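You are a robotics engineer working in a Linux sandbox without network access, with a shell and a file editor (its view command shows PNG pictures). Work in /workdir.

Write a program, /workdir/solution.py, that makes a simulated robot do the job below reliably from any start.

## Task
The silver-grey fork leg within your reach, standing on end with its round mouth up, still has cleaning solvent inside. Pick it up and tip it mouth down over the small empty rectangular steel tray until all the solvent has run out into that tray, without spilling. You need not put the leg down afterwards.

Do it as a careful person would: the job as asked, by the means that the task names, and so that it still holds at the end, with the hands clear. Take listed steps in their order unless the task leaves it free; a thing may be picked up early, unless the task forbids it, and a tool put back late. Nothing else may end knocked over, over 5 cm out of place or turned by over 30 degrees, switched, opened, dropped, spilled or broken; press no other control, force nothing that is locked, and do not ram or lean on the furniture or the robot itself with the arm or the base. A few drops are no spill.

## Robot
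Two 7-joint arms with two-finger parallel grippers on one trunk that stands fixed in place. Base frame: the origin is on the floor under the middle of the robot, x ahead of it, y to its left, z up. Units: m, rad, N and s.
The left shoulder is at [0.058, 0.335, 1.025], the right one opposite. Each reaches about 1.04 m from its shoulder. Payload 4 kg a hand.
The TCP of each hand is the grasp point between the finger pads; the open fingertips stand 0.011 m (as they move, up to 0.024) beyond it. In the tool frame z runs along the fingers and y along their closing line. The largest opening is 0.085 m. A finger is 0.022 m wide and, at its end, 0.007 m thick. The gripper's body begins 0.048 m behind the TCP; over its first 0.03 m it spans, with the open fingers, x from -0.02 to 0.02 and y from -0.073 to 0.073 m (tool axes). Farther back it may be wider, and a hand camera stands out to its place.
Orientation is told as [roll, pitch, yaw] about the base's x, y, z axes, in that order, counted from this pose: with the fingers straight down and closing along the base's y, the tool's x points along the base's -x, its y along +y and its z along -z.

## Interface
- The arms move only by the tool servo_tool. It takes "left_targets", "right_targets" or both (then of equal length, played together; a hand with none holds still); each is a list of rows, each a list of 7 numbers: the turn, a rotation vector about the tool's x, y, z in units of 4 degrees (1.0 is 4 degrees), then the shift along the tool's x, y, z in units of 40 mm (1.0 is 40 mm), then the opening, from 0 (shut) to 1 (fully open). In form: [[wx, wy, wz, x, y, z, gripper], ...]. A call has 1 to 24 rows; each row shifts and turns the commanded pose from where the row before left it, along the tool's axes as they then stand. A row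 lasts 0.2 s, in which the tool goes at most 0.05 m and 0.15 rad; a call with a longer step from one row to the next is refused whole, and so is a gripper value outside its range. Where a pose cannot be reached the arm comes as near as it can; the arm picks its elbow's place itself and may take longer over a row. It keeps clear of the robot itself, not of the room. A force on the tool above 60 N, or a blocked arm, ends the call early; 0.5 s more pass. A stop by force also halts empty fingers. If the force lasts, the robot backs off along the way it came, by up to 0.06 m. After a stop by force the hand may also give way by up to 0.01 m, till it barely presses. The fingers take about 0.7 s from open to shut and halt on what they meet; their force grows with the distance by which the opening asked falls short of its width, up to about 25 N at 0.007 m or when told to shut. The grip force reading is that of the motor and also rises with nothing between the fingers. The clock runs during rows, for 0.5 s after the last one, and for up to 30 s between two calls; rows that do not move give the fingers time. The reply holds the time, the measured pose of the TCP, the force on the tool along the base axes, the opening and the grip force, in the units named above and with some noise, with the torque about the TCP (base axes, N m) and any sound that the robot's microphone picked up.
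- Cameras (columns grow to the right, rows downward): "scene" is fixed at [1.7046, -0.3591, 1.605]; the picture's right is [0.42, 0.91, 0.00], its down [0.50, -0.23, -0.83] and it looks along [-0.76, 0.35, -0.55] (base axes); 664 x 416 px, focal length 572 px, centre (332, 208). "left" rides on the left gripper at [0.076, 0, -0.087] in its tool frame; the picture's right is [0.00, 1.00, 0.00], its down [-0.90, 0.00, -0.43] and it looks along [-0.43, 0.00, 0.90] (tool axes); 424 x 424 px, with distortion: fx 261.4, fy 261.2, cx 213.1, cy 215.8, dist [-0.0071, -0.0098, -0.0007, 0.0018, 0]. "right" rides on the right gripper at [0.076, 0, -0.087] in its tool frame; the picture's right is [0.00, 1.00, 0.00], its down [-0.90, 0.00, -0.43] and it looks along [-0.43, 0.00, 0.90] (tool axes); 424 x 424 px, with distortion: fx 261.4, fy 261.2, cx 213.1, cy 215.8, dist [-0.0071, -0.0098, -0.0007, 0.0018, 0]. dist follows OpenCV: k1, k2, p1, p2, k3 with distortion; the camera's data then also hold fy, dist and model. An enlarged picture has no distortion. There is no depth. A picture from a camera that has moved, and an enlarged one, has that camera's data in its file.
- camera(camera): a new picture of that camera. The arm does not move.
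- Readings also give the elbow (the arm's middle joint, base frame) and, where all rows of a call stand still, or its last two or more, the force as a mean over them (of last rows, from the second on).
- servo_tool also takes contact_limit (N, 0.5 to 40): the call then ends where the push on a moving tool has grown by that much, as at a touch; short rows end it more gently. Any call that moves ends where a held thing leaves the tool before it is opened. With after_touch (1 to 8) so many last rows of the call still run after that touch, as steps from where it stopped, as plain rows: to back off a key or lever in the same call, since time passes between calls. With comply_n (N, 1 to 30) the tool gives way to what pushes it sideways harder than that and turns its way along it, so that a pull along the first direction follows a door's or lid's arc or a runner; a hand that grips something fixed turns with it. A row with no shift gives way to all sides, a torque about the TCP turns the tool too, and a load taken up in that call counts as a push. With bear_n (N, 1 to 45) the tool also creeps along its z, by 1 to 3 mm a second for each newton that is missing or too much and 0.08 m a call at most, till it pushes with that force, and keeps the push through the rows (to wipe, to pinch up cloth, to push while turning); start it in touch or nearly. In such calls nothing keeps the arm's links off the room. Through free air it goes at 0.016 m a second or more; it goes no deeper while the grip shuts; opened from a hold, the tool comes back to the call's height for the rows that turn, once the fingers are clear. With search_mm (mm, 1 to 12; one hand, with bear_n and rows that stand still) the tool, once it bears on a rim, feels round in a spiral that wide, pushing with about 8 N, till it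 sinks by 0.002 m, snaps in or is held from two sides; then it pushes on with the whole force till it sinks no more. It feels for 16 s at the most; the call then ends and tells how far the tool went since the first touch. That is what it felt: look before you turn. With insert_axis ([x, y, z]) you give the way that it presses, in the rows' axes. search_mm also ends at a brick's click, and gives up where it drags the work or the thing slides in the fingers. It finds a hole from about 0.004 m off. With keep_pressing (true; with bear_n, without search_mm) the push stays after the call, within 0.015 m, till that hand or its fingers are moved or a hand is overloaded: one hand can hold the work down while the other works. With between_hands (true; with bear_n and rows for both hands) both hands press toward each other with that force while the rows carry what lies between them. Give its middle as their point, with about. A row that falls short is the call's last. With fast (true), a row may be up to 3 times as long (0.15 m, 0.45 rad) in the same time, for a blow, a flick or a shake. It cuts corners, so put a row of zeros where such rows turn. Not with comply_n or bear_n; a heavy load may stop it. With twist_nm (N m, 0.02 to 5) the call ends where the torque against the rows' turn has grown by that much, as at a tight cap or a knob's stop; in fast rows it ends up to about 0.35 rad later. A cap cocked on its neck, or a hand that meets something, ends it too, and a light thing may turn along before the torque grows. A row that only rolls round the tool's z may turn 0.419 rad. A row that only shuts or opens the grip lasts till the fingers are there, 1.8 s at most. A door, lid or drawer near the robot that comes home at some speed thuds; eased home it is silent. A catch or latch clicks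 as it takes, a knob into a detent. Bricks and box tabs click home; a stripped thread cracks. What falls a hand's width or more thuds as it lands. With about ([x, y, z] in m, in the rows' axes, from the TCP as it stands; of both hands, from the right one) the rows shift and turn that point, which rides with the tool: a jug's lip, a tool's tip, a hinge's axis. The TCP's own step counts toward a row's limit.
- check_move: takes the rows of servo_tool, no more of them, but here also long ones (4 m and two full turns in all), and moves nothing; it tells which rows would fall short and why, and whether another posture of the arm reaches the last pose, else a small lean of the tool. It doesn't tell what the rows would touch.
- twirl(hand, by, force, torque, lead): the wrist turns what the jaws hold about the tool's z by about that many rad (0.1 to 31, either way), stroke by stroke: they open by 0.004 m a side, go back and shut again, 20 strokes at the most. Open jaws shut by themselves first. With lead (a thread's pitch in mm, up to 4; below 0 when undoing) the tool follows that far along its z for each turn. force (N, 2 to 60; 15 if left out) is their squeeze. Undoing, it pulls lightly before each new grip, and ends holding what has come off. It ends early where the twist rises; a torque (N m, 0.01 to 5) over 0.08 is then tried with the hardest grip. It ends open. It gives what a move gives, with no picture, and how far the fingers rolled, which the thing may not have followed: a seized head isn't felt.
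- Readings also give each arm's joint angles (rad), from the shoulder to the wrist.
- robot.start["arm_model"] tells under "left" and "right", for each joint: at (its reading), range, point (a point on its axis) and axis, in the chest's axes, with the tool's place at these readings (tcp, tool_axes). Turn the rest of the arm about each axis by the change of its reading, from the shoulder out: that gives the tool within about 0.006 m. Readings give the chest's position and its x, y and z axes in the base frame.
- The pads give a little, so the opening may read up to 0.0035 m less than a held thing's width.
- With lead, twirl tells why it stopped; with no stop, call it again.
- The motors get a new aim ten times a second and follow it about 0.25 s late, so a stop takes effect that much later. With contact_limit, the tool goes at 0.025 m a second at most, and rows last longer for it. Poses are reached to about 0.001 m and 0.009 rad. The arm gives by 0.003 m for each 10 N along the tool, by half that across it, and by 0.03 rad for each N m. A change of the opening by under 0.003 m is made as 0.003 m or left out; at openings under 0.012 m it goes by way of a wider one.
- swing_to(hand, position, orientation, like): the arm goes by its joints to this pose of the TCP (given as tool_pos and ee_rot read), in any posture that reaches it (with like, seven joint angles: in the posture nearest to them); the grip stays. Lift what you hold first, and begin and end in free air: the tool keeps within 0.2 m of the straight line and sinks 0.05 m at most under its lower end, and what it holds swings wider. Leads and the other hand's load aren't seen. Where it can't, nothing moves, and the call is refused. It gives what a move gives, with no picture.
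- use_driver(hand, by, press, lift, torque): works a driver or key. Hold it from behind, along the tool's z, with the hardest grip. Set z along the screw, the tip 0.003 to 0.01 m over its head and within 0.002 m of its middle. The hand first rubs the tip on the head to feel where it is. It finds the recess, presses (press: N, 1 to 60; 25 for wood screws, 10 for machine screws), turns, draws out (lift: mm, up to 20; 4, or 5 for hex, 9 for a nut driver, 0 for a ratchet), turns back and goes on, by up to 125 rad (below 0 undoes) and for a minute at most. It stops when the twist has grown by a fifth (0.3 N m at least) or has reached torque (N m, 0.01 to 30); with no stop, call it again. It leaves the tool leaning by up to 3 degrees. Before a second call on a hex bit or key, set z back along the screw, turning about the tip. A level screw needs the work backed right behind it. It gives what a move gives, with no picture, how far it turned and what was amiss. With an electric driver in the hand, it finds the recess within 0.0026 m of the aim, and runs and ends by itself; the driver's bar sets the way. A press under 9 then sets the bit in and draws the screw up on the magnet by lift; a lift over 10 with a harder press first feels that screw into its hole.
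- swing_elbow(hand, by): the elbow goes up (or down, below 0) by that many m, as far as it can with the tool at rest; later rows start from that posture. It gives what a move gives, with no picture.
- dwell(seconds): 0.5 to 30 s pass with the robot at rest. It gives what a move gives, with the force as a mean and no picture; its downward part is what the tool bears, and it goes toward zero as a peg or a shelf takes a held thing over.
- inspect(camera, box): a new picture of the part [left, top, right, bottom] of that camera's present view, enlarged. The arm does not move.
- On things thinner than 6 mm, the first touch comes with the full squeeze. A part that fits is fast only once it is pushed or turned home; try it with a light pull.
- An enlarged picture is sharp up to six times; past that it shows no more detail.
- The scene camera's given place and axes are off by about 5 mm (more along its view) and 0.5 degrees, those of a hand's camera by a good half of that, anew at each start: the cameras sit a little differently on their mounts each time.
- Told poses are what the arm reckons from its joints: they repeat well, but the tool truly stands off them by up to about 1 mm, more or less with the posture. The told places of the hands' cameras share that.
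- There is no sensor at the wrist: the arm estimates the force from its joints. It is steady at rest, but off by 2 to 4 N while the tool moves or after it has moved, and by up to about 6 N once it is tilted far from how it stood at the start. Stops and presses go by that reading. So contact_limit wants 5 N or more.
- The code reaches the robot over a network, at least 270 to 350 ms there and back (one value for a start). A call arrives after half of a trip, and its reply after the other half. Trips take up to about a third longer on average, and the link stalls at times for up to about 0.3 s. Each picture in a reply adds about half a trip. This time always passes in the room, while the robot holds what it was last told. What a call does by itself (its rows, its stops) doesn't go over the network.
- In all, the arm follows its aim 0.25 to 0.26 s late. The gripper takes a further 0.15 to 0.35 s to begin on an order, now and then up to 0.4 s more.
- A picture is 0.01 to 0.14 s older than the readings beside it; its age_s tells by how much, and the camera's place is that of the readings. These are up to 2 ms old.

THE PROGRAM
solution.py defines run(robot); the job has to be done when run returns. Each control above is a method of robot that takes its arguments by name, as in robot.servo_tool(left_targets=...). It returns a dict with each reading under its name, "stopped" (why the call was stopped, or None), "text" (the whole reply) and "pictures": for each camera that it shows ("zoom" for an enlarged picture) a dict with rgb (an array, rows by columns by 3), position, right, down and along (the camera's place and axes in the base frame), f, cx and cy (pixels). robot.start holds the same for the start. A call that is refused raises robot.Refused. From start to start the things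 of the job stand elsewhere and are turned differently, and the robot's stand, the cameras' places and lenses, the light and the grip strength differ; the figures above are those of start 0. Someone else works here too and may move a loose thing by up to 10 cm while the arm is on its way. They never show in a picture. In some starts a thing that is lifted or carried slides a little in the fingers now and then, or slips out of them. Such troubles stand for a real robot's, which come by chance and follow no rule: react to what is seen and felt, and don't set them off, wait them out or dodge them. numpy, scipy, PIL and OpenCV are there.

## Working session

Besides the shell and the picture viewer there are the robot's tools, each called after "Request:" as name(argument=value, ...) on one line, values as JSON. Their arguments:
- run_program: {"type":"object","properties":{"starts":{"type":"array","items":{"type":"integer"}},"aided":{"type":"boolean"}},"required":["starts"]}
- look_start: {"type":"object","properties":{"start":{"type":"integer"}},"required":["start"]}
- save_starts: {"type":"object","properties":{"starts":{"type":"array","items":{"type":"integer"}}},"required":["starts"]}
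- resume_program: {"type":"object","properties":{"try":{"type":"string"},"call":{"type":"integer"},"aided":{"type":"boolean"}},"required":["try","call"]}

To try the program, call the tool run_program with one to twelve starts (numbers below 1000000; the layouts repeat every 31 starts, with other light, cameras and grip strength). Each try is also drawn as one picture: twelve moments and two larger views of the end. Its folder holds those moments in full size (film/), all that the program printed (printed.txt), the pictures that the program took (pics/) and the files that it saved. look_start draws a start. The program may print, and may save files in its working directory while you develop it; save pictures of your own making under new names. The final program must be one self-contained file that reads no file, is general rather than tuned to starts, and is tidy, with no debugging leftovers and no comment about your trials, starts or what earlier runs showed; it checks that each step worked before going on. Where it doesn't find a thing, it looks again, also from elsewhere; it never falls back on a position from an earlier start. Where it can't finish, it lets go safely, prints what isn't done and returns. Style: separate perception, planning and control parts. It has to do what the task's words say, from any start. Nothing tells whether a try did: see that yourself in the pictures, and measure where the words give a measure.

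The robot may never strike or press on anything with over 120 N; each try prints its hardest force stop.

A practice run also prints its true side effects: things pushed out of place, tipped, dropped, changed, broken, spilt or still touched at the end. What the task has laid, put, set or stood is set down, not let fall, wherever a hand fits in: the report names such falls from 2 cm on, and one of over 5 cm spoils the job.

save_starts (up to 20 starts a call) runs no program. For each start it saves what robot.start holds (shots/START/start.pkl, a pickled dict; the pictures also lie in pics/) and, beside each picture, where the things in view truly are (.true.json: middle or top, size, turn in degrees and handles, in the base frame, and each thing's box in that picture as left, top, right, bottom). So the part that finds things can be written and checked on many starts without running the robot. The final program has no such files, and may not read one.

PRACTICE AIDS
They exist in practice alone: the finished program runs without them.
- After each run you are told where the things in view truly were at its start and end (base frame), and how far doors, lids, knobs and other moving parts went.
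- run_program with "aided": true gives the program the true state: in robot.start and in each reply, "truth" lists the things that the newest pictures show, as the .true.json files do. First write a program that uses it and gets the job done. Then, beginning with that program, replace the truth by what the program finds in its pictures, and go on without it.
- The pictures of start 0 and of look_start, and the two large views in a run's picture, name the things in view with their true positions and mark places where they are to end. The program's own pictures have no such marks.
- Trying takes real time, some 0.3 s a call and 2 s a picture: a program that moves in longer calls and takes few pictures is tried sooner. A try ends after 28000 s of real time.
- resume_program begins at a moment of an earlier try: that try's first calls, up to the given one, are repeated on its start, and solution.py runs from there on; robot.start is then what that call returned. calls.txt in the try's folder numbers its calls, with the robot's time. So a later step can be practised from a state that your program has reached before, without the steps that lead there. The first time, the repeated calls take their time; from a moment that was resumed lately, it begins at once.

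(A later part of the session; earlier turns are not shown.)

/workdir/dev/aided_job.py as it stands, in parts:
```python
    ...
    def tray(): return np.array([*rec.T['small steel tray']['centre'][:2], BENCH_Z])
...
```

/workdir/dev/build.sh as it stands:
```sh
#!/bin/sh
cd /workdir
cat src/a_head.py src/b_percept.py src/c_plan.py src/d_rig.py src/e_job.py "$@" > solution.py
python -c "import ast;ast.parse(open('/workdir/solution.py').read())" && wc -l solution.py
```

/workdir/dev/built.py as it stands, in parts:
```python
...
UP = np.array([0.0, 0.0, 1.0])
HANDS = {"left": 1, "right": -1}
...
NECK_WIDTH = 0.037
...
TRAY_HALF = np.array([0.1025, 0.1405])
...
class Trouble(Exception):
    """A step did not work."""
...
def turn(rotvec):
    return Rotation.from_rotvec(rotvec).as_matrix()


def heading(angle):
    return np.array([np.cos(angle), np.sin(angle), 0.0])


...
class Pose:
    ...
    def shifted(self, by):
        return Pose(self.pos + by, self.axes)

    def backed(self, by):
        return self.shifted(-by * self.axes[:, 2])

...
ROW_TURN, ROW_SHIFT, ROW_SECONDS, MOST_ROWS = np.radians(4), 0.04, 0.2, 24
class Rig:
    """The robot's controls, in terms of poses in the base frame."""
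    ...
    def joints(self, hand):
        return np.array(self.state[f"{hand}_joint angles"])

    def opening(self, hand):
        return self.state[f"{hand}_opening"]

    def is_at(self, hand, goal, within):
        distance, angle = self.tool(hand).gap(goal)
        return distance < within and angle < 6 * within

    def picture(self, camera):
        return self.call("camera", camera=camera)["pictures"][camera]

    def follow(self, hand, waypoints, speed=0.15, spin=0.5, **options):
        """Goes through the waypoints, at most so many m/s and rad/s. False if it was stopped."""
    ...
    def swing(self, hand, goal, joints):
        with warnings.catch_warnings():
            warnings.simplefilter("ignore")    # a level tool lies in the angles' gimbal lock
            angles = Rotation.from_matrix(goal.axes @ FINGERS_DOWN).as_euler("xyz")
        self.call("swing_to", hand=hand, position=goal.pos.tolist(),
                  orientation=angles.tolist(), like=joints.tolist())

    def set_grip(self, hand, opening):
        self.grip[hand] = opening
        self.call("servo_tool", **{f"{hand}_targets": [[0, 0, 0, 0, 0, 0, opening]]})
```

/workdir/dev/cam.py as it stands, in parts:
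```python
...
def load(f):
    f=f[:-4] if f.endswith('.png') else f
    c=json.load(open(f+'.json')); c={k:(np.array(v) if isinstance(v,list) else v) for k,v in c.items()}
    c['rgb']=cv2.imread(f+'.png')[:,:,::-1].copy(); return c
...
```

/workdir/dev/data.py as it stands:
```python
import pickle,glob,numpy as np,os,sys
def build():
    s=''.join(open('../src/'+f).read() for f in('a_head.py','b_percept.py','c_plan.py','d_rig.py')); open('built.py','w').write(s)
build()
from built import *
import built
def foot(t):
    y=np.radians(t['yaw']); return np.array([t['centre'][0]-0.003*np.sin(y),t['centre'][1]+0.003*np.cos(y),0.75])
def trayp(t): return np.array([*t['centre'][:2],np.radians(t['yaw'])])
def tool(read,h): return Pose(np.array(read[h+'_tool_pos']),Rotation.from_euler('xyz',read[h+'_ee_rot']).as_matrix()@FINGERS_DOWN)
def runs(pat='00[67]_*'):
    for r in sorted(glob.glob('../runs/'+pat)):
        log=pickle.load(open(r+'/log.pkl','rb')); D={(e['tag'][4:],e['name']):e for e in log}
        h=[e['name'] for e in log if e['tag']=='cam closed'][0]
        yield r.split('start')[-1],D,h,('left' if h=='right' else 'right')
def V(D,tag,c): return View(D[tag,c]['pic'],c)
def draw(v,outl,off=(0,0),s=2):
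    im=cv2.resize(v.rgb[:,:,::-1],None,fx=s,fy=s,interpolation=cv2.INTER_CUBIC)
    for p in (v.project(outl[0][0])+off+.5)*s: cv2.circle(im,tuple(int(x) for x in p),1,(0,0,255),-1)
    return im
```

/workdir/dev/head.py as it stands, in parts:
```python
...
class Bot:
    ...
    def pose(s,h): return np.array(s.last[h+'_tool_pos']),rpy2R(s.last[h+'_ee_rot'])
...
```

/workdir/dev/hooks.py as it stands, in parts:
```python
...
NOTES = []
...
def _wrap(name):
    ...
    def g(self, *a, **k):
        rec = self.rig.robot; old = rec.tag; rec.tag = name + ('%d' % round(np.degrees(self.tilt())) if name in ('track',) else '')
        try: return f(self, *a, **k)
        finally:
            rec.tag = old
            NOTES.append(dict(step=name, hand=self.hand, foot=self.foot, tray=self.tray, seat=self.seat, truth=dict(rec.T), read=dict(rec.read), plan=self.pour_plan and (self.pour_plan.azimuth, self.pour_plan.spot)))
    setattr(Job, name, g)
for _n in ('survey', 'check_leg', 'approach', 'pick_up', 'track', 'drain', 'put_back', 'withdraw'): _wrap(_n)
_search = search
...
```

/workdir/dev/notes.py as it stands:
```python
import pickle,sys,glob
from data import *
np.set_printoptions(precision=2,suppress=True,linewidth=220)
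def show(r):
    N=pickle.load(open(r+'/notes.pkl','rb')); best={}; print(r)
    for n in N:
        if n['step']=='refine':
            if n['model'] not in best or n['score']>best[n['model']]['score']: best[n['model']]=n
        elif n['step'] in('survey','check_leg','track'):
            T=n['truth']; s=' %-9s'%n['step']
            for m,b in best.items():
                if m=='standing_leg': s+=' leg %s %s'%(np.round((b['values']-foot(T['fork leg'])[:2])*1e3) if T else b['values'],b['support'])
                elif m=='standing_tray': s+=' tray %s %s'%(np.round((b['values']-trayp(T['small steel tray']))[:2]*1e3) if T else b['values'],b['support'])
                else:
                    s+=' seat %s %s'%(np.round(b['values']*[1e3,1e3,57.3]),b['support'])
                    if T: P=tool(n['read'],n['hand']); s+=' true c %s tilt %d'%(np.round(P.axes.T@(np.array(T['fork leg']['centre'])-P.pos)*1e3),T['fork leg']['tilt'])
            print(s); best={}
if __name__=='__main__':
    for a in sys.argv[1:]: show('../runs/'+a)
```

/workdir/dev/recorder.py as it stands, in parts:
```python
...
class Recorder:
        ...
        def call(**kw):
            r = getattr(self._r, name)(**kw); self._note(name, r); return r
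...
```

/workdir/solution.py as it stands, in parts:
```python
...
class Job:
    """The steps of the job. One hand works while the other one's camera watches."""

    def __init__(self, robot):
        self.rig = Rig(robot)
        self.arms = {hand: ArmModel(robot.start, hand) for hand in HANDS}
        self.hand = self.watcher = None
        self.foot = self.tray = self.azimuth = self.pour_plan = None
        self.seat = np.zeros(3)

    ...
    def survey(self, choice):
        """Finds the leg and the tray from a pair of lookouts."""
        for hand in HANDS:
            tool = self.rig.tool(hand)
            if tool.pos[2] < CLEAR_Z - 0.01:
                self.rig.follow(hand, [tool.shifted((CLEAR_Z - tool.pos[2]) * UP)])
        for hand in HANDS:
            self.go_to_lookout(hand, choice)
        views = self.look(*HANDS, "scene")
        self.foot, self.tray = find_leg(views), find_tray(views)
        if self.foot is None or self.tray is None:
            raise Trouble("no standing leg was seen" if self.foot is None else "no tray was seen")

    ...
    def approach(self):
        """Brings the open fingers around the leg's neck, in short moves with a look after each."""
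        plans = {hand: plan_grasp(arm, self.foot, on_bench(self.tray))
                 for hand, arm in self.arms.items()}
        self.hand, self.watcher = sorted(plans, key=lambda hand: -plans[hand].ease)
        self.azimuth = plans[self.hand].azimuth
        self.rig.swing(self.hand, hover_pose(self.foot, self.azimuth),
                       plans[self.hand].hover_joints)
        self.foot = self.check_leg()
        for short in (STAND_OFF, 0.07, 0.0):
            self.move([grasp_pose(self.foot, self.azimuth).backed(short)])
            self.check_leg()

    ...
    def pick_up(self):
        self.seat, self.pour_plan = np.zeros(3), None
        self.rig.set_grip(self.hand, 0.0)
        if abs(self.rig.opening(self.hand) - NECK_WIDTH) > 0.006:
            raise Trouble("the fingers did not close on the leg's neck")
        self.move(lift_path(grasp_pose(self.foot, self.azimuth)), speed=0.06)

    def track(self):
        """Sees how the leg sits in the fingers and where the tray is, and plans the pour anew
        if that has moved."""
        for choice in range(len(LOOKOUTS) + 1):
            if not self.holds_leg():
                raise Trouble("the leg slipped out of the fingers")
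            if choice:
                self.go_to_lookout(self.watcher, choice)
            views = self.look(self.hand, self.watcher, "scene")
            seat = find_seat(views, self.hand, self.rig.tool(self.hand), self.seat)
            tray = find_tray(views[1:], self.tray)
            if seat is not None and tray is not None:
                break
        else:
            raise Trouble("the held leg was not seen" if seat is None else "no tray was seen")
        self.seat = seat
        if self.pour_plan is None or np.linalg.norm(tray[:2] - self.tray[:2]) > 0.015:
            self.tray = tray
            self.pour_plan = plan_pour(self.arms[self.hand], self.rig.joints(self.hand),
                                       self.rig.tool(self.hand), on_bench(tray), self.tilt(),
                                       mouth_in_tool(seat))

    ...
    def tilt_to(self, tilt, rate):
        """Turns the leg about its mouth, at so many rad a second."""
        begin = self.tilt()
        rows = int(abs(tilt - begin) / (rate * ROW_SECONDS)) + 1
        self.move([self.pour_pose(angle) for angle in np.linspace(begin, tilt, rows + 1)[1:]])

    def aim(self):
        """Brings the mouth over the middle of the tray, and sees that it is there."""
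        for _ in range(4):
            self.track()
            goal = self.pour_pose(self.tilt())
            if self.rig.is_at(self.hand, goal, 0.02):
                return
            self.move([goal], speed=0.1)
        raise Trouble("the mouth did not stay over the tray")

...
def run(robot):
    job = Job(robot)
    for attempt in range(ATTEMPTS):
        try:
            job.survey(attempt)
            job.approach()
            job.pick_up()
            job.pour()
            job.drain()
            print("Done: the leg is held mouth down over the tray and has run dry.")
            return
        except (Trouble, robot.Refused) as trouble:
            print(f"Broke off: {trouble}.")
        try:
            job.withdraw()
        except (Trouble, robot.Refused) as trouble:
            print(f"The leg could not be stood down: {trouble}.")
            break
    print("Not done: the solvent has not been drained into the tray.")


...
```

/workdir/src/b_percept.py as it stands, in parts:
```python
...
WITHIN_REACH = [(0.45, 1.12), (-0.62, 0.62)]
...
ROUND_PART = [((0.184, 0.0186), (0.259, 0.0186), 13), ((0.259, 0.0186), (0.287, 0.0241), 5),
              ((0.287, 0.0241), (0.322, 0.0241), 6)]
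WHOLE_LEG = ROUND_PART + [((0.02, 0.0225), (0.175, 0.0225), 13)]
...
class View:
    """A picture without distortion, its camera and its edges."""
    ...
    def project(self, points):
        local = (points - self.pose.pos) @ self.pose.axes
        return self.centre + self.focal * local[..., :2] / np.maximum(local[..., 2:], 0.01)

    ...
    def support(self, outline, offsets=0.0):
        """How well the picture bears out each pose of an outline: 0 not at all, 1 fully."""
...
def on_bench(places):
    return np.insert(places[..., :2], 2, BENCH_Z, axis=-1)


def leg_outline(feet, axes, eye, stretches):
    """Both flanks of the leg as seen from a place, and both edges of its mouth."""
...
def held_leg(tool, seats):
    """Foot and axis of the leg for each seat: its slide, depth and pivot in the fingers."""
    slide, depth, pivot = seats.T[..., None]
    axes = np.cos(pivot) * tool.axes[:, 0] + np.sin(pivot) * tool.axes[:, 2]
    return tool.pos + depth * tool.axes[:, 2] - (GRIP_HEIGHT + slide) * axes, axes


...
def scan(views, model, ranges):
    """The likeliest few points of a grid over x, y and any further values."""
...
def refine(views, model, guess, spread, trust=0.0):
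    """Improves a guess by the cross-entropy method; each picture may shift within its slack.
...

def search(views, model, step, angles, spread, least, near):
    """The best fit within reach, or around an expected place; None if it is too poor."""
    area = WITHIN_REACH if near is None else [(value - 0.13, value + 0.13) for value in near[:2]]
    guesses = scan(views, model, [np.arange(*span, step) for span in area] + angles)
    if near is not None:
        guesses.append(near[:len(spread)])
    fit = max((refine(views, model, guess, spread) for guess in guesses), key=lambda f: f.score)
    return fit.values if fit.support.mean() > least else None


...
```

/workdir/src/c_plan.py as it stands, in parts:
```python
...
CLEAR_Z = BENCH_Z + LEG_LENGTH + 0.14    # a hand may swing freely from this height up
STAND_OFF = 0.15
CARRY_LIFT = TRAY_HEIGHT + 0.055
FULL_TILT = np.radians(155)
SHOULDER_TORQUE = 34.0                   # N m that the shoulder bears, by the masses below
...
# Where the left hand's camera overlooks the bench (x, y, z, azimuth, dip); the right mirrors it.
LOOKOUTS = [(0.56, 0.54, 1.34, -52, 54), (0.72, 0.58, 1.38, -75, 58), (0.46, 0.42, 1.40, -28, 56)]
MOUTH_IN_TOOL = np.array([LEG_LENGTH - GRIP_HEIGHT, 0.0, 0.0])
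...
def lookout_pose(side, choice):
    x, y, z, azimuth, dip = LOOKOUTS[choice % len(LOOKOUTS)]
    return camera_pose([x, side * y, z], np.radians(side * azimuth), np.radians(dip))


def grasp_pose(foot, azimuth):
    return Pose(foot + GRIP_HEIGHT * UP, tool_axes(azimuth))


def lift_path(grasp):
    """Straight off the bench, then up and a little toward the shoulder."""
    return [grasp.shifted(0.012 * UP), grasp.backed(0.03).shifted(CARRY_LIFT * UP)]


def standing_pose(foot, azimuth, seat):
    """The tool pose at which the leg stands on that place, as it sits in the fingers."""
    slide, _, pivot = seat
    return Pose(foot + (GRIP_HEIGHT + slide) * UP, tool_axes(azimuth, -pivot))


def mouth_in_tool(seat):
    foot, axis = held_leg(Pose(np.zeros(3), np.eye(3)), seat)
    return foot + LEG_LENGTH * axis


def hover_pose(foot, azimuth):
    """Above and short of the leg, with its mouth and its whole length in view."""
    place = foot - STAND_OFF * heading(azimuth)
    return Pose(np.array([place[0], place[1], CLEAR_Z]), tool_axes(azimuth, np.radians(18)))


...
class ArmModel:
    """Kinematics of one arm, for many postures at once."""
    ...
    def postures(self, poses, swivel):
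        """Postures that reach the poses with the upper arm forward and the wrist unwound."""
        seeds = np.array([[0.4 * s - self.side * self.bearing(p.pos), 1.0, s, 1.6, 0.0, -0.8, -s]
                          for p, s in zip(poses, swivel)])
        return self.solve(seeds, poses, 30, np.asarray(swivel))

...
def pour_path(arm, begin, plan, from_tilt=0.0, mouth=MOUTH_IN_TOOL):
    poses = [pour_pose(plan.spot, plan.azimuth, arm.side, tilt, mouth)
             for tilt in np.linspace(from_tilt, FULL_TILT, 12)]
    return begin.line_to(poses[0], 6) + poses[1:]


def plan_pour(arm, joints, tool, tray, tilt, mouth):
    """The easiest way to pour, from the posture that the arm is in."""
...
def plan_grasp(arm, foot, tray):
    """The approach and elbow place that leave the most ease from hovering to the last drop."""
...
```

```bash
cd /workdir; python - <<'EOF'
s=open('src/b_percept.py').read()
i=s.index("def search(")
s=s[:i]+'''def search(views, model, step, angles, spread, near):
    """The best fit within reach or around an expected place, or None if the views disagree.

    The expected place is kept unless another one fits clearly better.
    """
    area = WITHIN_REACH if near is None else [(value - 0.13, value + 0.13) for value in near[:2]]
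    guesses = scan(views, model, [np.arange(*span, step) for span in area] + angles)
    best = max((refine(views, model, guess, spread) for guess in guesses), key=lambda f: f.score)
    if near is not None:
        expected = refine(views, model, near[:len(spread)], spread, 0.008)
        if expected.score > best.score - 0.2:
            best = expected
    return best.values if np.median(best.support) > 0.35 else None


def find_leg(views, near=None):
    """The place of the standing leg's foot, or None."""
    place = search(views, standing_leg, 0.005, [], [0.005, 0.005], near)
    return None if place is None else on_bench(place)


def find_tray(views, near=None):
    """The tray's x, y and yaw, or None."""
    yaws = np.radians(np.arange(0, 180, 10))
    return search(views, standing_tray, 0.012, [yaws], [0.006, 0.006, 0.06], near)


def find_seat(views, hand, tool, seat):
    """How the leg sits in the fingers; as it sat before, if the views don't show it well."""
    def model(seats, view):
        return leg_outline(*held_leg(tool, seats), view.pose.pos,
                           ROUND_PART if view.camera == hand else WHOLE_LEG)
    fit = refine(views, model, seat * [1, 0, 1], [0.008, 0.004, 0.12], [0.004, 0.02, 0.004])
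    return fit.values if fit.support.mean() > 0.3 else seat


def floor_shades(view, tray):
    """The brightness at points all over the tray's floor, against the picture's as a whole."""
    spots = np.dstack(np.meshgrid(*np.outer(TRAY_HALF - 0.035, np.linspace(-1, 1, 20))))
    spots = on_bench(tray[:2] + spots @ turn(tray[2] * UP)[:2, :2].T)
    logs = np.log(view.rgb.mean(2, dtype=np.float32) + 12)
    pixels = view.project(spots).astype(np.float32)
    return cv2.remap(logs, pixels, None, cv2.INTER_LINEAR) - np.median(logs)


def wet_share(views, tray, dry):
    """The share of the tray's floor that the solvent has darkened; moving shadows cancel out."""
    change = np.array([floor_shades(view, tray) for view in views]) - dry
    return np.mean(change < -0.1) - np.mean(change > 0.1)


'''
open('src/b_percept.py','w').write(s)
s=open('src/c_plan.py').read()
s=s.replace("(0.72, 0.58, 1.38, -75, 58), (0.46, 0.42, 1.40, -28, 56)]","(0.46, 0.42, 1.40, -28, 56), (0.62, 0.55, 1.33, -62, 48)]")
open('src/c_plan.py','w').write(s)
EOF
cd dev; cat > t8.py <<'EOF'
from data import *
np.set_printoptions(precision=2,suppress=True,linewidth=200)
def cases():
    for n,D,h,o in runs():
        far=[V(D,'pre0.15',o),V(D,'pre0.15','scene')]
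        yield n,foot(D['survey','scene']['truth']['fork leg']),[[V(D,t,h)]+far for t in('hover','pre0.15','pre0.07','pre0')]
    for r in sorted(glob.glob('../runs/008_*')):
        log=[e for e in pickle.load(open(r+'/log.pkl','rb')) if e['tag']=='cam check_leg']
        if r.endswith('t9'): log=log[9:]
        yield r[8:],foot(log[0]['truth']['fork leg']),[[View(e['pic'],e['name']) for e in log[i:i+3]] for i in (0,3,6,9)]
part=int(sys.argv[1])
for k,(n,f,stages) in enumerate(cases()):
    if k%2!=part: continue
    rng=np.random.default_rng(k); est=find_leg(stages[0],f+rng.normal(0,.004,3)); s='%11s err %2.0f still'%(n,np.linalg.norm(est-f)*1e3); m=' moved'
    for vs in stages[1:]:
        a=find_leg(vs,est); s+=' %s'%('None' if a is None else '%2.0f'%(np.linalg.norm(a-est)*1e3))
    for vs in stages:
        for _ in range(2):
            d=rng.uniform(0.025,0.06); g=f+heading(rng.uniform(0,7))*d; a=find_leg(vs,g)
            m+=' ok' if a is None or np.linalg.norm(a-g)>0.02 else ' MISS(%.0f)'%(d*1e3)
    print(s,m,flush=True)
EOF
python data.py; sed -i 's/^build()$/if not os.environ.get("NOBUILD"): build()/' data.py
export NOBUILD=1 OMP_NUM_THREADS=1; python t8.py 0 > o0.txt & python t8.py 1 > o1.txt; wait; cat o0.txt o1.txt
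```

```text
         10 err  3 still  3  3  2  moved ok ok ok ok MISS(25) ok ok ok
         12 err  4 still  3  4  4  moved MISS(28) ok ok ok MISS(30) ok ok ok
          3 err  3 still  1  1  3  moved ok ok ok ok ok ok ok ok
         13 err  2 still  2  3  4  moved ok ok ok ok ok ok ok ok
         15 err  6 still  4  1  5  moved ok ok ok ok ok MISS(32) ok ok
         17 err  4 still  3  1  2  moved ok ok ok ok ok ok ok ok
         19 err  2 still  6  0  3  moved ok ok ok ok ok ok ok ok
         32 err  5 still  1  2  2  moved ok ok ok ok MISS(27) ok ok ok
         36 err  7 still  2  3  5  moved ok MISS(26) ok ok ok ok ok ok
 008_start0 err  1 still  0  2  1  moved ok ok ok ok ok ok MISS(26) ok
008_start45 err  4 still  2  2  1  moved ok ok ok ok ok ok ok ok
 008_start8 err  3 still  6  3  2  moved ok ok ok ok ok ok ok ok
         11 err  4 still  3  3  2  moved ok ok ok MISS(26) ok ok ok ok
          2 err  4 still  2  3  2  moved ok ok ok ok ok ok ok ok
          9 err  5 still  8  3  1  moved ok ok ok ok ok ok ok ok
         14 err  5 still  4  2  2  moved ok ok ok ok ok ok ok ok
         16 err  5 still  3  2  1  moved ok ok ok ok ok ok ok ok
         18 err  3 still  2  2  3  moved ok ok ok ok ok ok ok ok
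         31 err  0 still  2  3  4  moved ok ok ok ok ok ok ok ok
         35 err  4 still  3  3  2  moved ok ok ok ok ok ok ok ok
         37 err  2 still  3  4  4  moved ok ok ok ok ok ok ok ok
 008_start4 err  4 still  3  2  1  moved ok ok ok ok ok ok ok ok
 008_start7 err  3 still  2  3  3  moved ok ok ok ok ok ok ok ok
 008_start9 err  3 still  2  5  8  moved ok ok ok ok ok ok ok ok
```

```bash
cd /workdir; cat > src/e_job.py <<'EOF'
ATTEMPTS = 6
# The tilts at which the aim is checked, and the degrees a second on the way to each.
TILT_STAGES = np.radians([(45, 20), (70, 15), (84, 6), (96, 5), (120, 15), (FULL_TILT_DEGREES, 20)])
MOUTH_DOWN = np.radians(115)


class Job:
    """The steps of the job. One hand works while the other one's camera watches."""

    def __init__(self, robot):
        self.rig = Rig(robot)
        self.arms = {hand: ArmModel(robot.start, hand) for hand in HANDS}
        self.hand = self.watcher = None
        self.foot = self.azimuth = self.seat = None
        self.tray = self.pour_plan = self.dry_floor = None

    def look(self, *cameras):
        return [View(self.rig.picture(camera), camera) for camera in cameras]

    def move(self, waypoints, **pace):
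        if not (self.rig.follow(self.hand, waypoints, **pace)
                and self.rig.is_at(self.hand, waypoints[-1], 0.015)):
            raise Trouble("the hand was stopped or fell short")

    def go_to_lookout(self, hand, choice):
        goal = lookout_pose(HANDS[hand], choice)
        self.rig.swing(hand, goal, self.arms[hand].postures([goal], [-0.7])[0][0])

    def holds_leg(self):
        return self.rig.grip[self.hand] == 0 and self.rig.opening(self.hand) > 0.6 * NECK_WIDTH

    def tilt(self):
        return np.arccos(np.clip(self.rig.tool(self.hand).axes[2, 0], -1, 1))

    def survey(self, choice):
        """Finds the leg and the tray from a pair of lookouts."""
        for hand in HANDS:
            tool = self.rig.tool(hand)
            if tool.pos[2] < CLEAR_Z - 0.01:
                self.rig.follow(hand, [tool.shifted((CLEAR_Z - tool.pos[2]) * UP)])
        for hand in HANDS:
            self.go_to_lookout(hand, choice)
        views = self.look(*HANDS, "scene")
        self.foot, self.tray = find_leg(views), find_tray(views)
        if self.foot is None:
            raise Trouble("no standing fork leg was seen")
        if self.tray is None:
            raise Trouble("the tray was not seen")

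    def see_standing_leg(self, within):
        foot = find_leg(self.look(self.hand, self.watcher, "scene"), self.foot)
        if foot is None or np.linalg.norm(foot - self.foot) > within:
            raise Trouble("the leg is no longer where it was seen")
        return foot

    def approach(self):
        """Brings the open fingers around the leg's neck, in short moves with a look after each."""
        plans = {hand: plan_grasp(arm, self.foot, on_bench(self.tray))
                 for hand, arm in self.arms.items()}
        self.hand, self.watcher = sorted(plans, key=lambda hand: -plans[hand].ease)
        plan = plans[self.hand]
        self.azimuth = plan.azimuth
        self.rig.swing(self.hand, hover_pose(self.foot, self.azimuth), plan.hover_joints)
        self.foot = self.see_standing_leg(0.02)
        for short in (STAND_OFF, 0.07, 0.0):
            self.move([grasp_pose(self.foot, self.azimuth).backed(short)])
            self.see_standing_leg(0.013)

    def pick_up(self):
        self.seat, self.pour_plan = np.zeros(3), None
        self.rig.set_grip(self.hand, 0.0)
        if abs(self.rig.opening(self.hand) - NECK_WIDTH) > 0.006:
            raise Trouble("the fingers did not close on the leg's neck")
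        self.move(lift_path(grasp_pose(self.foot, self.azimuth)), speed=0.06)

    def see_held_leg(self):
        """Notes how the leg sits in the fingers now. Gives the views from outside the hand."""
        views = self.look(self.hand, self.watcher, "scene")
        if not self.holds_leg():
            raise Trouble("the leg slipped out of the fingers")
        self.seat = find_seat(views, self.hand, self.rig.tool(self.hand), self.seat)
        return views[1:]

    def track(self):
        """Sees the held leg and the tray, and plans the pour anew if the tray has moved."""
        for choice in range(len(LOOKOUTS)):
            if choice:
                self.go_to_lookout(self.watcher, choice)
            views = self.see_held_leg()
            tray = find_tray(views, self.tray)
            if tray is not None:
                break
        else:
            raise Trouble("the tray is no longer seen")
        if self.pour_plan is None or np.linalg.norm(tray[:2] - self.tray[:2]) > 0.015:
            self.tray = tray
            self.pour_plan = plan_pour(self.arms[self.hand], self.rig.joints(self.hand),
                                       self.rig.tool(self.hand), on_bench(tray), self.tilt(),
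                                       mouth_in_tool(self.seat))
        if self.dry_floor is None and self.tilt() > 0.5:
            self.dry_floor = [floor_shades(view, self.tray) for view in views]

    def pour_pose(self, tilt):
        return pour_pose(self.pour_plan.spot, self.pour_plan.azimuth, HANDS[self.hand], tilt,
                         mouth_in_tool(self.seat))

    def aim(self):
        """Brings the mouth over the middle of the tray, and sees that it is there."""
        for _ in range(4):
            self.track()
            goal = self.pour_pose(self.tilt())
            if self.rig.is_at(self.hand, goal, 0.02):
                return
            self.rig.follow(self.hand, [goal], speed=0.1)
        raise Trouble("the mouth could not be brought over the tray")

    def tilt_to(self, tilt, rate):
        """Turns the leg about its mouth, at so many rad a second."""
        begin = self.tilt()
        rows = int(abs(tilt - begin) / (rate * ROW_SECONDS)) + 1
        self.rig.follow(self.hand, [self.pour_pose(a) for a in np.linspace(begin, tilt, rows + 1)[1:]])
        if abs(self.tilt() - tilt) > 0.2 and self.tilt() < MOUTH_DOWN:
            raise Trouble("the leg could not be tipped")

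    def pour(self):
        for tilt, rate in TILT_STAGES:
            self.aim()
            self.tilt_to(tilt, rate)

    def drain(self):
        """Holds the mouth down till the puddle stops growing. False if none is seen."""
        wet = -1.0
        for _ in range(6):
            self.rig.call("dwell", seconds=3)
            before, wet = wet, wet_share(self.look(self.watcher, "scene"), self.tray, self.dry_floor)
            if not self.holds_leg():
                raise Trouble("the leg slipped out of the fingers")
            if wet < before + 0.02:
                break
        return wet > 0.2

    def put_back(self):
        """Stands the leg where it was taken from: plumb by sight, then down by touch."""
        def place():
            return standing_pose(self.foot, self.azimuth, self.seat)
        if self.pour_plan is not None:
            self.tilt_to(0.0, np.radians(20))
            self.move([place().shifted(CARRY_LIFT * UP)], speed=0.08)
        for _ in range(4):
            self.move([place().shifted(0.025 * UP)], speed=0.05)
            pivot = self.seat[2]
            self.see_held_leg()
            if abs(self.seat[2] - pivot) < np.radians(1.5):
                break
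        self.rig.follow(self.hand, [place().shifted(-0.02 * UP)], speed=0.01, contact_limit=6)

    def withdraw(self):
        """Lets go of the leg, standing, and backs the hand away from it."""
        if self.hand is None:
            return
        grasp = grasp_pose(self.foot, self.azimuth)
        if self.holds_leg() and not self.rig.is_at(self.hand, grasp, 0.006):
            self.put_back()
        self.rig.set_grip(self.hand, 1.0)
        tool, way = self.rig.tool(self.hand), heading(self.azimuth)
        back = np.clip(STAND_OFF + (tool.pos - self.foot) @ way, 0, STAND_OFF)
        self.rig.follow(self.hand, [tool.shifted(-back * way)])
        self.hand = None


def run(robot):
    job = Job(robot)
    for attempt in range(ATTEMPTS):
        try:
            job.survey(attempt)
            job.approach()
            job.pick_up()
            job.pour()
            if job.drain():
                print("Done: the leg has run dry into the tray and is held mouth down over it.")
            else:
                print("Not sure: the leg is held mouth down over the tray, but no solvent shows.")
            return
        except (Trouble, robot.Refused) as trouble:
            print(f"Broke off: {trouble}.")
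        try:
            job.withdraw()
        except (Trouble, robot.Refused) as trouble:
            print(f"The leg could not be stood down: {trouble}.")
            break
    print("Not done: the solvent has not been drained into the tray.")
EOF
sed -i 's/^FULL_TILT = np.radians(155)/FULL_TILT_DEGREES = 155/; s/np.linspace(from_tilt, FULL_TILT, 12)/np.linspace(from_tilt, np.radians(FULL_TILT_DEGREES), 12)/' src/c_plan.py
sed -i "s/'check_leg', 'approach'/'see_standing_leg', 'see_held_leg', 'approach'/; s/if name in ('track',)/if name in ('see_held_leg',)/" dev/hooks.py
cat >> dev/hooks.py <<'EOF'
_wet = wet_share
def wet_share(*a):
    r = _wet(*a); NOTES.append(dict(step='wet', value=r)); return r
EOF
sed -i "s/'check_leg','track'/'check_leg','see_standing_leg','track','put_back'/; s/%-9s'%n\['step'\]/%-5s'%n['step'][:5]/" dev/notes.py
sed -i "s/^        elif n\['step'\] in('survey'/        elif n['step']=='wet': print(' wet %.2f'%n['value'])\n        elif n['step'] in('survey'/" dev/notes.py
dev/build.sh dev/recorder.py dev/hooks.py
```

```text
840 solution.py
```

Request:
run_program(starts=[4,9,1,5,6,33,34,41,42,47])

```text
start 4: the program ran to its end; ended at 112 s after 59 calls; force stops 0; side effects: none; picture: runs/009_start4/film.png
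truly, at the start (base frame, m): fork leg middle [0.726, 0.232, 0.912], turned -173.0 degrees; small steel tray middle [0.812, -0.185, 0.766], turned 159.0 degrees
truly, at the end (base frame, m): fork leg middle [0.794, -0.273, 0.993], turned -149.0 degrees; small steel tray middle [0.812, -0.185, 0.766], turned 159.0 degrees; wrench battery release key middle [1.013, -0.156, 0.783], turned to -0.0 degrees (shut 0.0, open 12.0); green cloth middle [0.887, -0.456, 0.762], its own corners [[0.796, -0.48, 0.751], [0.874, -0.532, 0.751], [0.941, -0.422, 0.751], [0.783, -0.425, 0.751]], 46% lying open; wrench battery middle [1.042, -0.11, 0.784], turned -133.0 degrees; wrench anvil middle [1.084, -0.314, 0.781], turned to 0.0 degrees (shut 0.0, open 360.0); wrench trigger middle [1.105, -0.202, 0.783], slid to -0.0 (shut 0.0, open 0.007); impact wrench middle [1.113, -0.2, 0.783], turned -133.0 degrees
truly, parts that move: wrench battery release key turns from 0 (shut) to 12 (open) degrees: -0 at the start, -0 to -0 on the way, -0 at the end; wrench trigger slides from 0 (shut) to 7 (open) mm: -0 at the start, -0 to -0 on the way, -0 at the end; wrench anvil turns from 0 (shut) to 360 (open) degrees: 0 at the start, 0 to 0 on the way, 0 at the end; wrench direction switch slides from 0 (shut) to 3 (open) mm: 0 at the start, 0 to 0 on the way, 0 at the end
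Done: the leg has run dry into the tray and is held mouth down over it.

start 9: the program ran to its end; ended at 116 s after 59 calls; force stops 0; side effects: none; picture: runs/009_start9/film.png
truly, at the start (base frame, m): fork leg middle [0.849, 0.383, 0.912], turned 40.0 degrees; small steel tray middle [0.817, -0.123, 0.766], turned 5.0 degrees
truly, at the end (base frame, m): fork leg middle [0.845, -0.041, 0.992], turned -20.0 degrees; small steel tray middle [0.817, -0.123, 0.766], turned 5.0 degrees; wrench battery release key middle [1.013, -0.106, 0.783], turned to -0.0 degrees (shut 0.0, open 12.0); wrench battery middle [1.042, -0.06, 0.784], turned -133.0 degrees; wrench trigger middle [1.105, -0.152, 0.783], slid to -0.0 (shut 0.0, open 0.007); impact wrench middle [1.113, -0.15, 0.783], turned -133.0 degrees; wrench anvil middle [1.084, -0.264, 0.781], turned to 0.0 degrees (shut 0.0, open 360.0); green cloth middle [0.887, -0.406, 0.762], its own corners [[0.796, -0.43, 0.751], [0.874, -0.482, 0.751], [0.941, -0.372, 0.751], [0.783, -0.375, 0.751]], 46% lying open
truly, parts that move: wrench battery release key turns from 0 (shut) to 12 (open) degrees: -0 at the start, -0 to -0 on the way, -0 at the end; wrench trigger slides from 0 (shut) to 7 (open) mm: -0 at the start, -0 to -0 on the way, -0 at the end; wrench anvil turns from 0 (shut) to 360 (open) degrees: 0 at the start, 0 to 0 on the way, 0 at the end; wrench direction switch slides from 0 (shut) to 3 (open) mm: 0 at the start, 0 to 0 on the way, 0 at the end
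Done: the leg has run dry into the tray and is held mouth down over it.

start 1: the program ran to its end; ended at 112 s after 59 calls; force stops 0; side effects: none; picture: runs/009_start1/film.png
truly, at the start (base frame, m): fork leg middle [0.768, 0.254, 0.912], turned -7.0 degrees; small steel tray middle [0.751, -0.203, 0.766], turned 97.0 degrees
truly, at the end (base frame, m): fork leg middle [0.794, -0.132, 0.994], turned -60.0 degrees; small steel tray middle [0.751, -0.203, 0.766], turned 97.0 degrees; wrench battery release key middle [0.963, -0.206, 0.783], turned to -0.0 degrees (shut 0.0, open 12.0); wrench battery middle [0.992, -0.16, 0.784], turned -133.0 degrees; wrench trigger middle [1.055, -0.252, 0.783], slid to -0.0 (shut 0.0, open 0.007); impact wrench middle [1.063, -0.25, 0.783], turned -133.0 degrees; wrench anvil middle [1.034, -0.364, 0.781], turned to 0.0 degrees (shut 0.0, open 360.0); green cloth middle [0.837, -0.506, 0.762], its own corners [[0.746, -0.53, 0.751], [0.824, -0.582, 0.751], [0.891, -0.472, 0.751], [0.733, -0.475, 0.751]], 46% lying open
truly, parts that move: wrench battery release key turns from 0 (shut) to 12 (open) degrees: -0 at the start, -0 to -0 on the way, -0 at the end; wrench trigger slides from 0 (shut) to 7 (open) mm: -0 at the start, -0 to -0 on the way, -0 at the end; wrench anvil turns from 0 (shut) to 360 (open) degrees: 0 at the start, 0 to 0 on the way, 0 at the end; wrench direction switch slides from 0 (shut) to 3 (open) mm: 0 at the start, 0 to 0 on the way, 0 at the end
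Done: the leg has run dry into the tray and is held mouth down over it.

start 5: the program ran to its end; ended at 107 s after 59 calls; force stops 0; side effects: none; picture: runs/009_start5/film.png
truly, at the start (base frame, m): fork leg middle [0.825, 0.408, 0.912], turned 55.0 degrees; small steel tray middle [0.791, -0.031, 0.766], turned 81.0 degrees
truly, at the end (base frame, m): fork leg middle [0.815, 0.043, 0.995], turned -93.0 degrees; small steel tray middle [0.791, -0.031, 0.766], turned 81.0 degrees; wrench battery release key middle [1.013, -0.106, 0.783], turned to -0.0 degrees (shut 0.0, open 12.0); wrench battery middle [1.042, -0.06, 0.784], turned -133.0 degrees; wrench trigger middle [1.105, -0.152, 0.783], slid to -0.0 (shut 0.0, open 0.007); wrench direction switch middle [1.133, -0.147, 0.783], slid to 0.0 (shut 0.0, open 0.003); impact wrench middle [1.113, -0.15, 0.783], turned -133.0 degrees; wrench anvil middle [1.084, -0.264, 0.781], turned to 0.0 degrees (shut 0.0, open 360.0)
truly, parts that move: wrench battery release key turns from 0 (shut) to 12 (open) degrees: -0 at the start, -0 to -0 on the way, -0 at the end; wrench trigger slides from 0 (shut) to 7 (open) mm: -0 at the start, -0 to -0 on the way, -0 at the end; wrench direction switch slides from 0 (shut) to 3 (open) mm: 0 at the start, 0 to 0 on the way, 0 at the end; wrench anvil turns from 0 (shut) to 360 (open) degrees: 0 at the start, 0 to 0 on the way, 0 at the end
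Done: the leg has run dry into the tray and is held mouth down over it.

start 6: the program ran to its end; ended at 107 s after 59 calls; force stops 0; side effects: none; picture: runs/009_start6/film.png
truly, at the start (base frame, m): fork leg middle [0.761, 0.106, 0.912], turned -156.0 degrees; small steel tray middle [0.827, -0.132, 0.766], turned -3.0 degrees
truly, at the end (base frame, m): fork leg middle [0.835, -0.209, 0.989], turned -143.0 degrees; small steel tray middle [0.827, -0.132, 0.766], turned -3.0 degrees; wrench battery middle [1.042, -0.109, 0.784], turned -133.0 degrees; wrench trigger middle [1.105, -0.202, 0.783], slid to -0.0 (shut 0.0, open 0.007); wrench anvil middle [1.084, -0.314, 0.781], turned to 0.0 degrees (shut 0.0, open 360.0); green cloth middle [0.887, -0.455, 0.762], its own corners [[0.796, -0.48, 0.751], [0.874, -0.532, 0.751], [0.941, -0.422, 0.751], [0.783, -0.425, 0.751]], 46% lying open; impact wrench middle [1.113, -0.2, 0.783], turned -133.0 degrees
truly, parts that move: wrench trigger slides from 0 (shut) to 7 (open) mm: -0 at the start, -0 to -0 on the way, -0 at the end; wrench anvil turns from 0 (shut) to 360 (open) degrees: 0 at the start, 0 to 0 on the way, 0 at the end; wrench battery release key turns from 0 (shut) to 12 (open) degrees: -0 at the start, -0 to -0 on the way, -0 at the end; wrench direction switch slides from 0 (shut) to 3 (open) mm: 0 at the start, 0 to 0 on the way, 0 at the end
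Done: the leg has run dry into the tray and is held mouth down over it.

start 33: the program ran to its end; ended at 117 s after 63 calls; force stops 0; side effects: none; picture: runs/009_start33/film.png
truly, at the start (base frame, m): fork leg middle [0.968, 0.066, 0.912], turned 120.0 degrees; small steel tray middle [0.828, -0.193, 0.766], turned -179.0 degrees
truly, at the end (base frame, m): fork leg middle [0.854, -0.105, 0.993], turned -178.0 degrees; small steel tray middle [0.828, -0.193, 0.766], turned -178.0 degrees; wrench battery release key middle [1.063, -0.156, 0.783], turned to -0.0 degrees (shut 0.0, open 12.0); wrench battery middle [1.092, -0.109, 0.784], turned -133.0 degrees; wrench trigger middle [1.155, -0.202, 0.783], slid to -0.0 (shut 0.0, open 0.007); wrench direction switch middle [1.183, -0.197, 0.783], slid to 0.0 (shut 0.0, open 0.003); wrench anvil middle [1.134, -0.314, 0.781], turned to 0.0 degrees (shut 0.0, open 360.0); impact wrench middle [1.163, -0.2, 0.783], turned -133.0 degrees; green cloth middle [0.937, -0.455, 0.762], its own corners [[0.846, -0.48, 0.751], [0.924, -0.532, 0.751], [0.991, -0.422, 0.751], [0.833, -0.425, 0.751]], 46% lying open
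truly, parts that move: wrench battery release key turns from 0 (shut) to 12 (open) degrees: -0 at the start, -0 to -0 on the way, -0 at the end; wrench trigger slides from 0 (shut) to 7 (open) mm: -0 at the start, -0 to -0 on the way, -0 at the end; wrench direction switch slides from 0 (shut) to 3 (open) mm: 0 at the start, 0 to 0 on the way, 0 at the end; wrench anvil turns from 0 (shut) to 360 (open) degrees: 0 at the start, 0 to 0 on the way, 0 at the end
Done: the leg has run dry into the tray and is held mouth down over it.

start 34: the program ran to its end; ended at 112 s after 59 calls; force stops 0; side effects: none; picture: runs/009_start34/film.png
truly, at the start (base frame, m): fork leg middle [0.703, 0.11, 0.912], turned 135.0 degrees; small steel tray middle [0.769, -0.194, 0.766], turned -161.0 degrees
truly, at the end (base frame, m): fork leg middle [0.764, -0.289, 0.992], turned -71.0 degrees; small steel tray middle [0.769, -0.194, 0.766], turned -161.0 degrees; green cloth middle [0.837, -0.456, 0.762], its own corners [[0.746, -0.48, 0.751], [0.824, -0.532, 0.751], [0.891, -0.422, 0.751], [0.733, -0.425, 0.751]], 46% lying open; wrench battery release key middle [0.963, -0.156, 0.783], turned to -0.0 degrees (shut 0.0, open 12.0); wrench anvil middle [1.034, -0.314, 0.781], turned to 0.0 degrees (shut 0.0, open 360.0); wrench battery middle [0.992, -0.11, 0.784], turned -133.0 degrees; wrench trigger middle [1.055, -0.202, 0.783], slid to -0.0 (shut 0.0, open 0.007); impact wrench middle [1.063, -0.2, 0.783], turned -133.0 degrees
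truly, parts that move: wrench battery release key turns from 0 (shut) to 12 (open) degrees: -0 at the start, -0 to -0 on the way, -0 at the end; wrench anvil turns from 0 (shut) to 360 (open) degrees: 0 at the start, 0 to 0 on the way, 0 at the end; wrench trigger slides from 0 (shut) to 7 (open) mm: -0 at the start, -0 to -0 on the way, -0 at the end; wrench direction switch slides from 0 (shut) to 3 (open) mm: 0 at the start, 0 to 0 on the way, 0 at the end
Done: the leg has run dry into the tray and is held mouth down over it.

start 41: the program ran to its end; ended at 108 s after 59 calls; force stops 0; side effects: none; picture: runs/009_start41/film.png
truly, at the start (base frame, m): fork leg middle [0.767, 0.288, 0.912], turned 178.0 degrees; small steel tray middle [0.787, -0.044, 0.766], turned -178.0 degrees
truly, at the end (base frame, m): fork leg middle [0.814, 0.032, 0.993], turned 122.0 degrees; small steel tray middle [0.787, -0.044, 0.766], turned -178.0 degrees; wrench battery release key middle [1.013, -0.106, 0.783], turned to -0.0 degrees (shut 0.0, open 12.0); wrench battery middle [1.042, -0.06, 0.784], turned -133.0 degrees; wrench trigger middle [1.105, -0.152, 0.783], slid to -0.0 (shut 0.0, open 0.007); wrench direction switch middle [1.133, -0.147, 0.783], slid to 0.0 (shut 0.0, open 0.003); impact wrench middle [1.113, -0.15, 0.783], turned -133.0 degrees; wrench anvil middle [1.084, -0.264, 0.781], turned to 0.0 degrees (shut 0.0, open 360.0)
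truly, parts that move: wrench battery release key turns from 0 (shut) to 12 (open) degrees: -0 at the start, -0 to -0 on the way, -0 at the end; wrench trigger slides from 0 (shut) to 7 (open) mm: -0 at the start, -0 to -0 on the way, -0 at the end; wrench direction switch slides from 0 (shut) to 3 (open) mm: 0 at the start, 0 to 0 on the way, 0 at the end; wrench anvil turns from 0 (shut) to 360 (open) degrees: 0 at the start, 0 to 0 on the way, 0 at the end
Done: the leg has run dry into the tray and is held mouth down over it.

start 42: the program ran to its end; ended at 121 s after 59 calls; force stops 0; side effects: none; picture: runs/009_start42/film.png
truly, at the start (base frame, m): fork leg middle [0.915, 0.054, 0.912], turned 159.0 degrees; small steel tray middle [0.818, -0.166, 0.766], turned 85.0 degrees
truly, at the end (base frame, m): fork leg middle [0.826, -0.084, 0.989], turned -175.0 degrees; small steel tray middle [0.818, -0.166, 0.766], turned 85.0 degrees; wrench battery release key middle [1.013, -0.156, 0.783], turned to -0.0 degrees (shut 0.0, open 12.0); wrench battery middle [1.042, -0.11, 0.784], turned -133.0 degrees; wrench trigger middle [1.105, -0.202, 0.783], slid to -0.0 (shut 0.0, open 0.007); wrench direction switch middle [1.133, -0.197, 0.783], slid to 0.0 (shut 0.0, open 0.003); impact wrench middle [1.113, -0.2, 0.783], turned -133.0 degrees; wrench anvil middle [1.084, -0.314, 0.781], turned to 0.0 degrees (shut 0.0, open 360.0); green cloth middle [0.887, -0.456, 0.762], its own corners [[0.796, -0.48, 0.751], [0.874, -0.532, 0.751], [0.941, -0.422, 0.751], [0.783, -0.425, 0.751]], 46% lying open
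truly, parts that move: wrench battery release key turns from 0 (shut) to 12 (open) degrees: -0 at the start, -0 to -0 on the way, -0 at the end; wrench trigger slides from 0 (shut) to 7 (open) mm: -0 at the start, -0 to -0 on the way, -0 at the end; wrench direction switch slides from 0 (shut) to 3 (open) mm: 0 at the start, 0 to 0 on the way, 0 at the end; wrench anvil turns from 0 (shut) to 360 (open) degrees: 0 at the start, 0 to 0 on the way, 0 at the end
Done: the leg has run dry into the tray and is held mouth down over it.

start 47: the program ran to its end; ended at 114 s after 59 calls; force stops 0; side effects: none; picture: runs/009_start47/film.png
truly, at the start (base frame, m): fork leg middle [0.881, 0.095, 0.912], turned -61.0 degrees; small steel tray middle [0.756, -0.238, 0.766], turned -80.0 degrees
truly, at the end (base frame, m): fork leg middle [0.815, -0.178, 0.99], turned -7.0 degrees; small steel tray middle [0.756, -0.238, 0.766], turned -80.0 degrees; wrench battery release key middle [0.963, -0.156, 0.783], turned to -0.0 degrees (shut 0.0, open 12.0); wrench battery middle [0.992, -0.11, 0.784], turned -133.0 degrees; wrench trigger middle [1.055, -0.202, 0.783], slid to -0.0 (shut 0.0, open 0.007); wrench anvil middle [1.034, -0.314, 0.781], turned to 0.0 degrees (shut 0.0, open 360.0); wrench direction switch middle [1.083, -0.197, 0.783], slid to 0.0 (shut 0.0, open 0.003); green cloth middle [0.837, -0.456, 0.762], its own corners [[0.746, -0.48, 0.751], [0.824, -0.532, 0.751], [0.891, -0.422, 0.751], [0.733, -0.425, 0.751]], 46% lying open; impact wrench middle [1.063, -0.2, 0.783], turned -133.0 degrees
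truly, parts that move: wrench battery release key turns from 0 (shut) to 12 (open) degrees: -0 at the start, -0 to -0 on the way, -0 at the end; wrench trigger slides from 0 (shut) to 7 (open) mm: -0 at the start, -0 to -0 on the way, -0 at the end; wrench direction switch slides from 0 (shut) to 3 (open) mm: 0 at the start, 0 to 0 on the way, 0 at the end; wrench anvil turns from 0 (shut) to 360 (open) degrees: 0 at the start, 0 to 0 on the way, 0 at the end
Done: the leg has run dry into the tray and is held mouth down over it.
```

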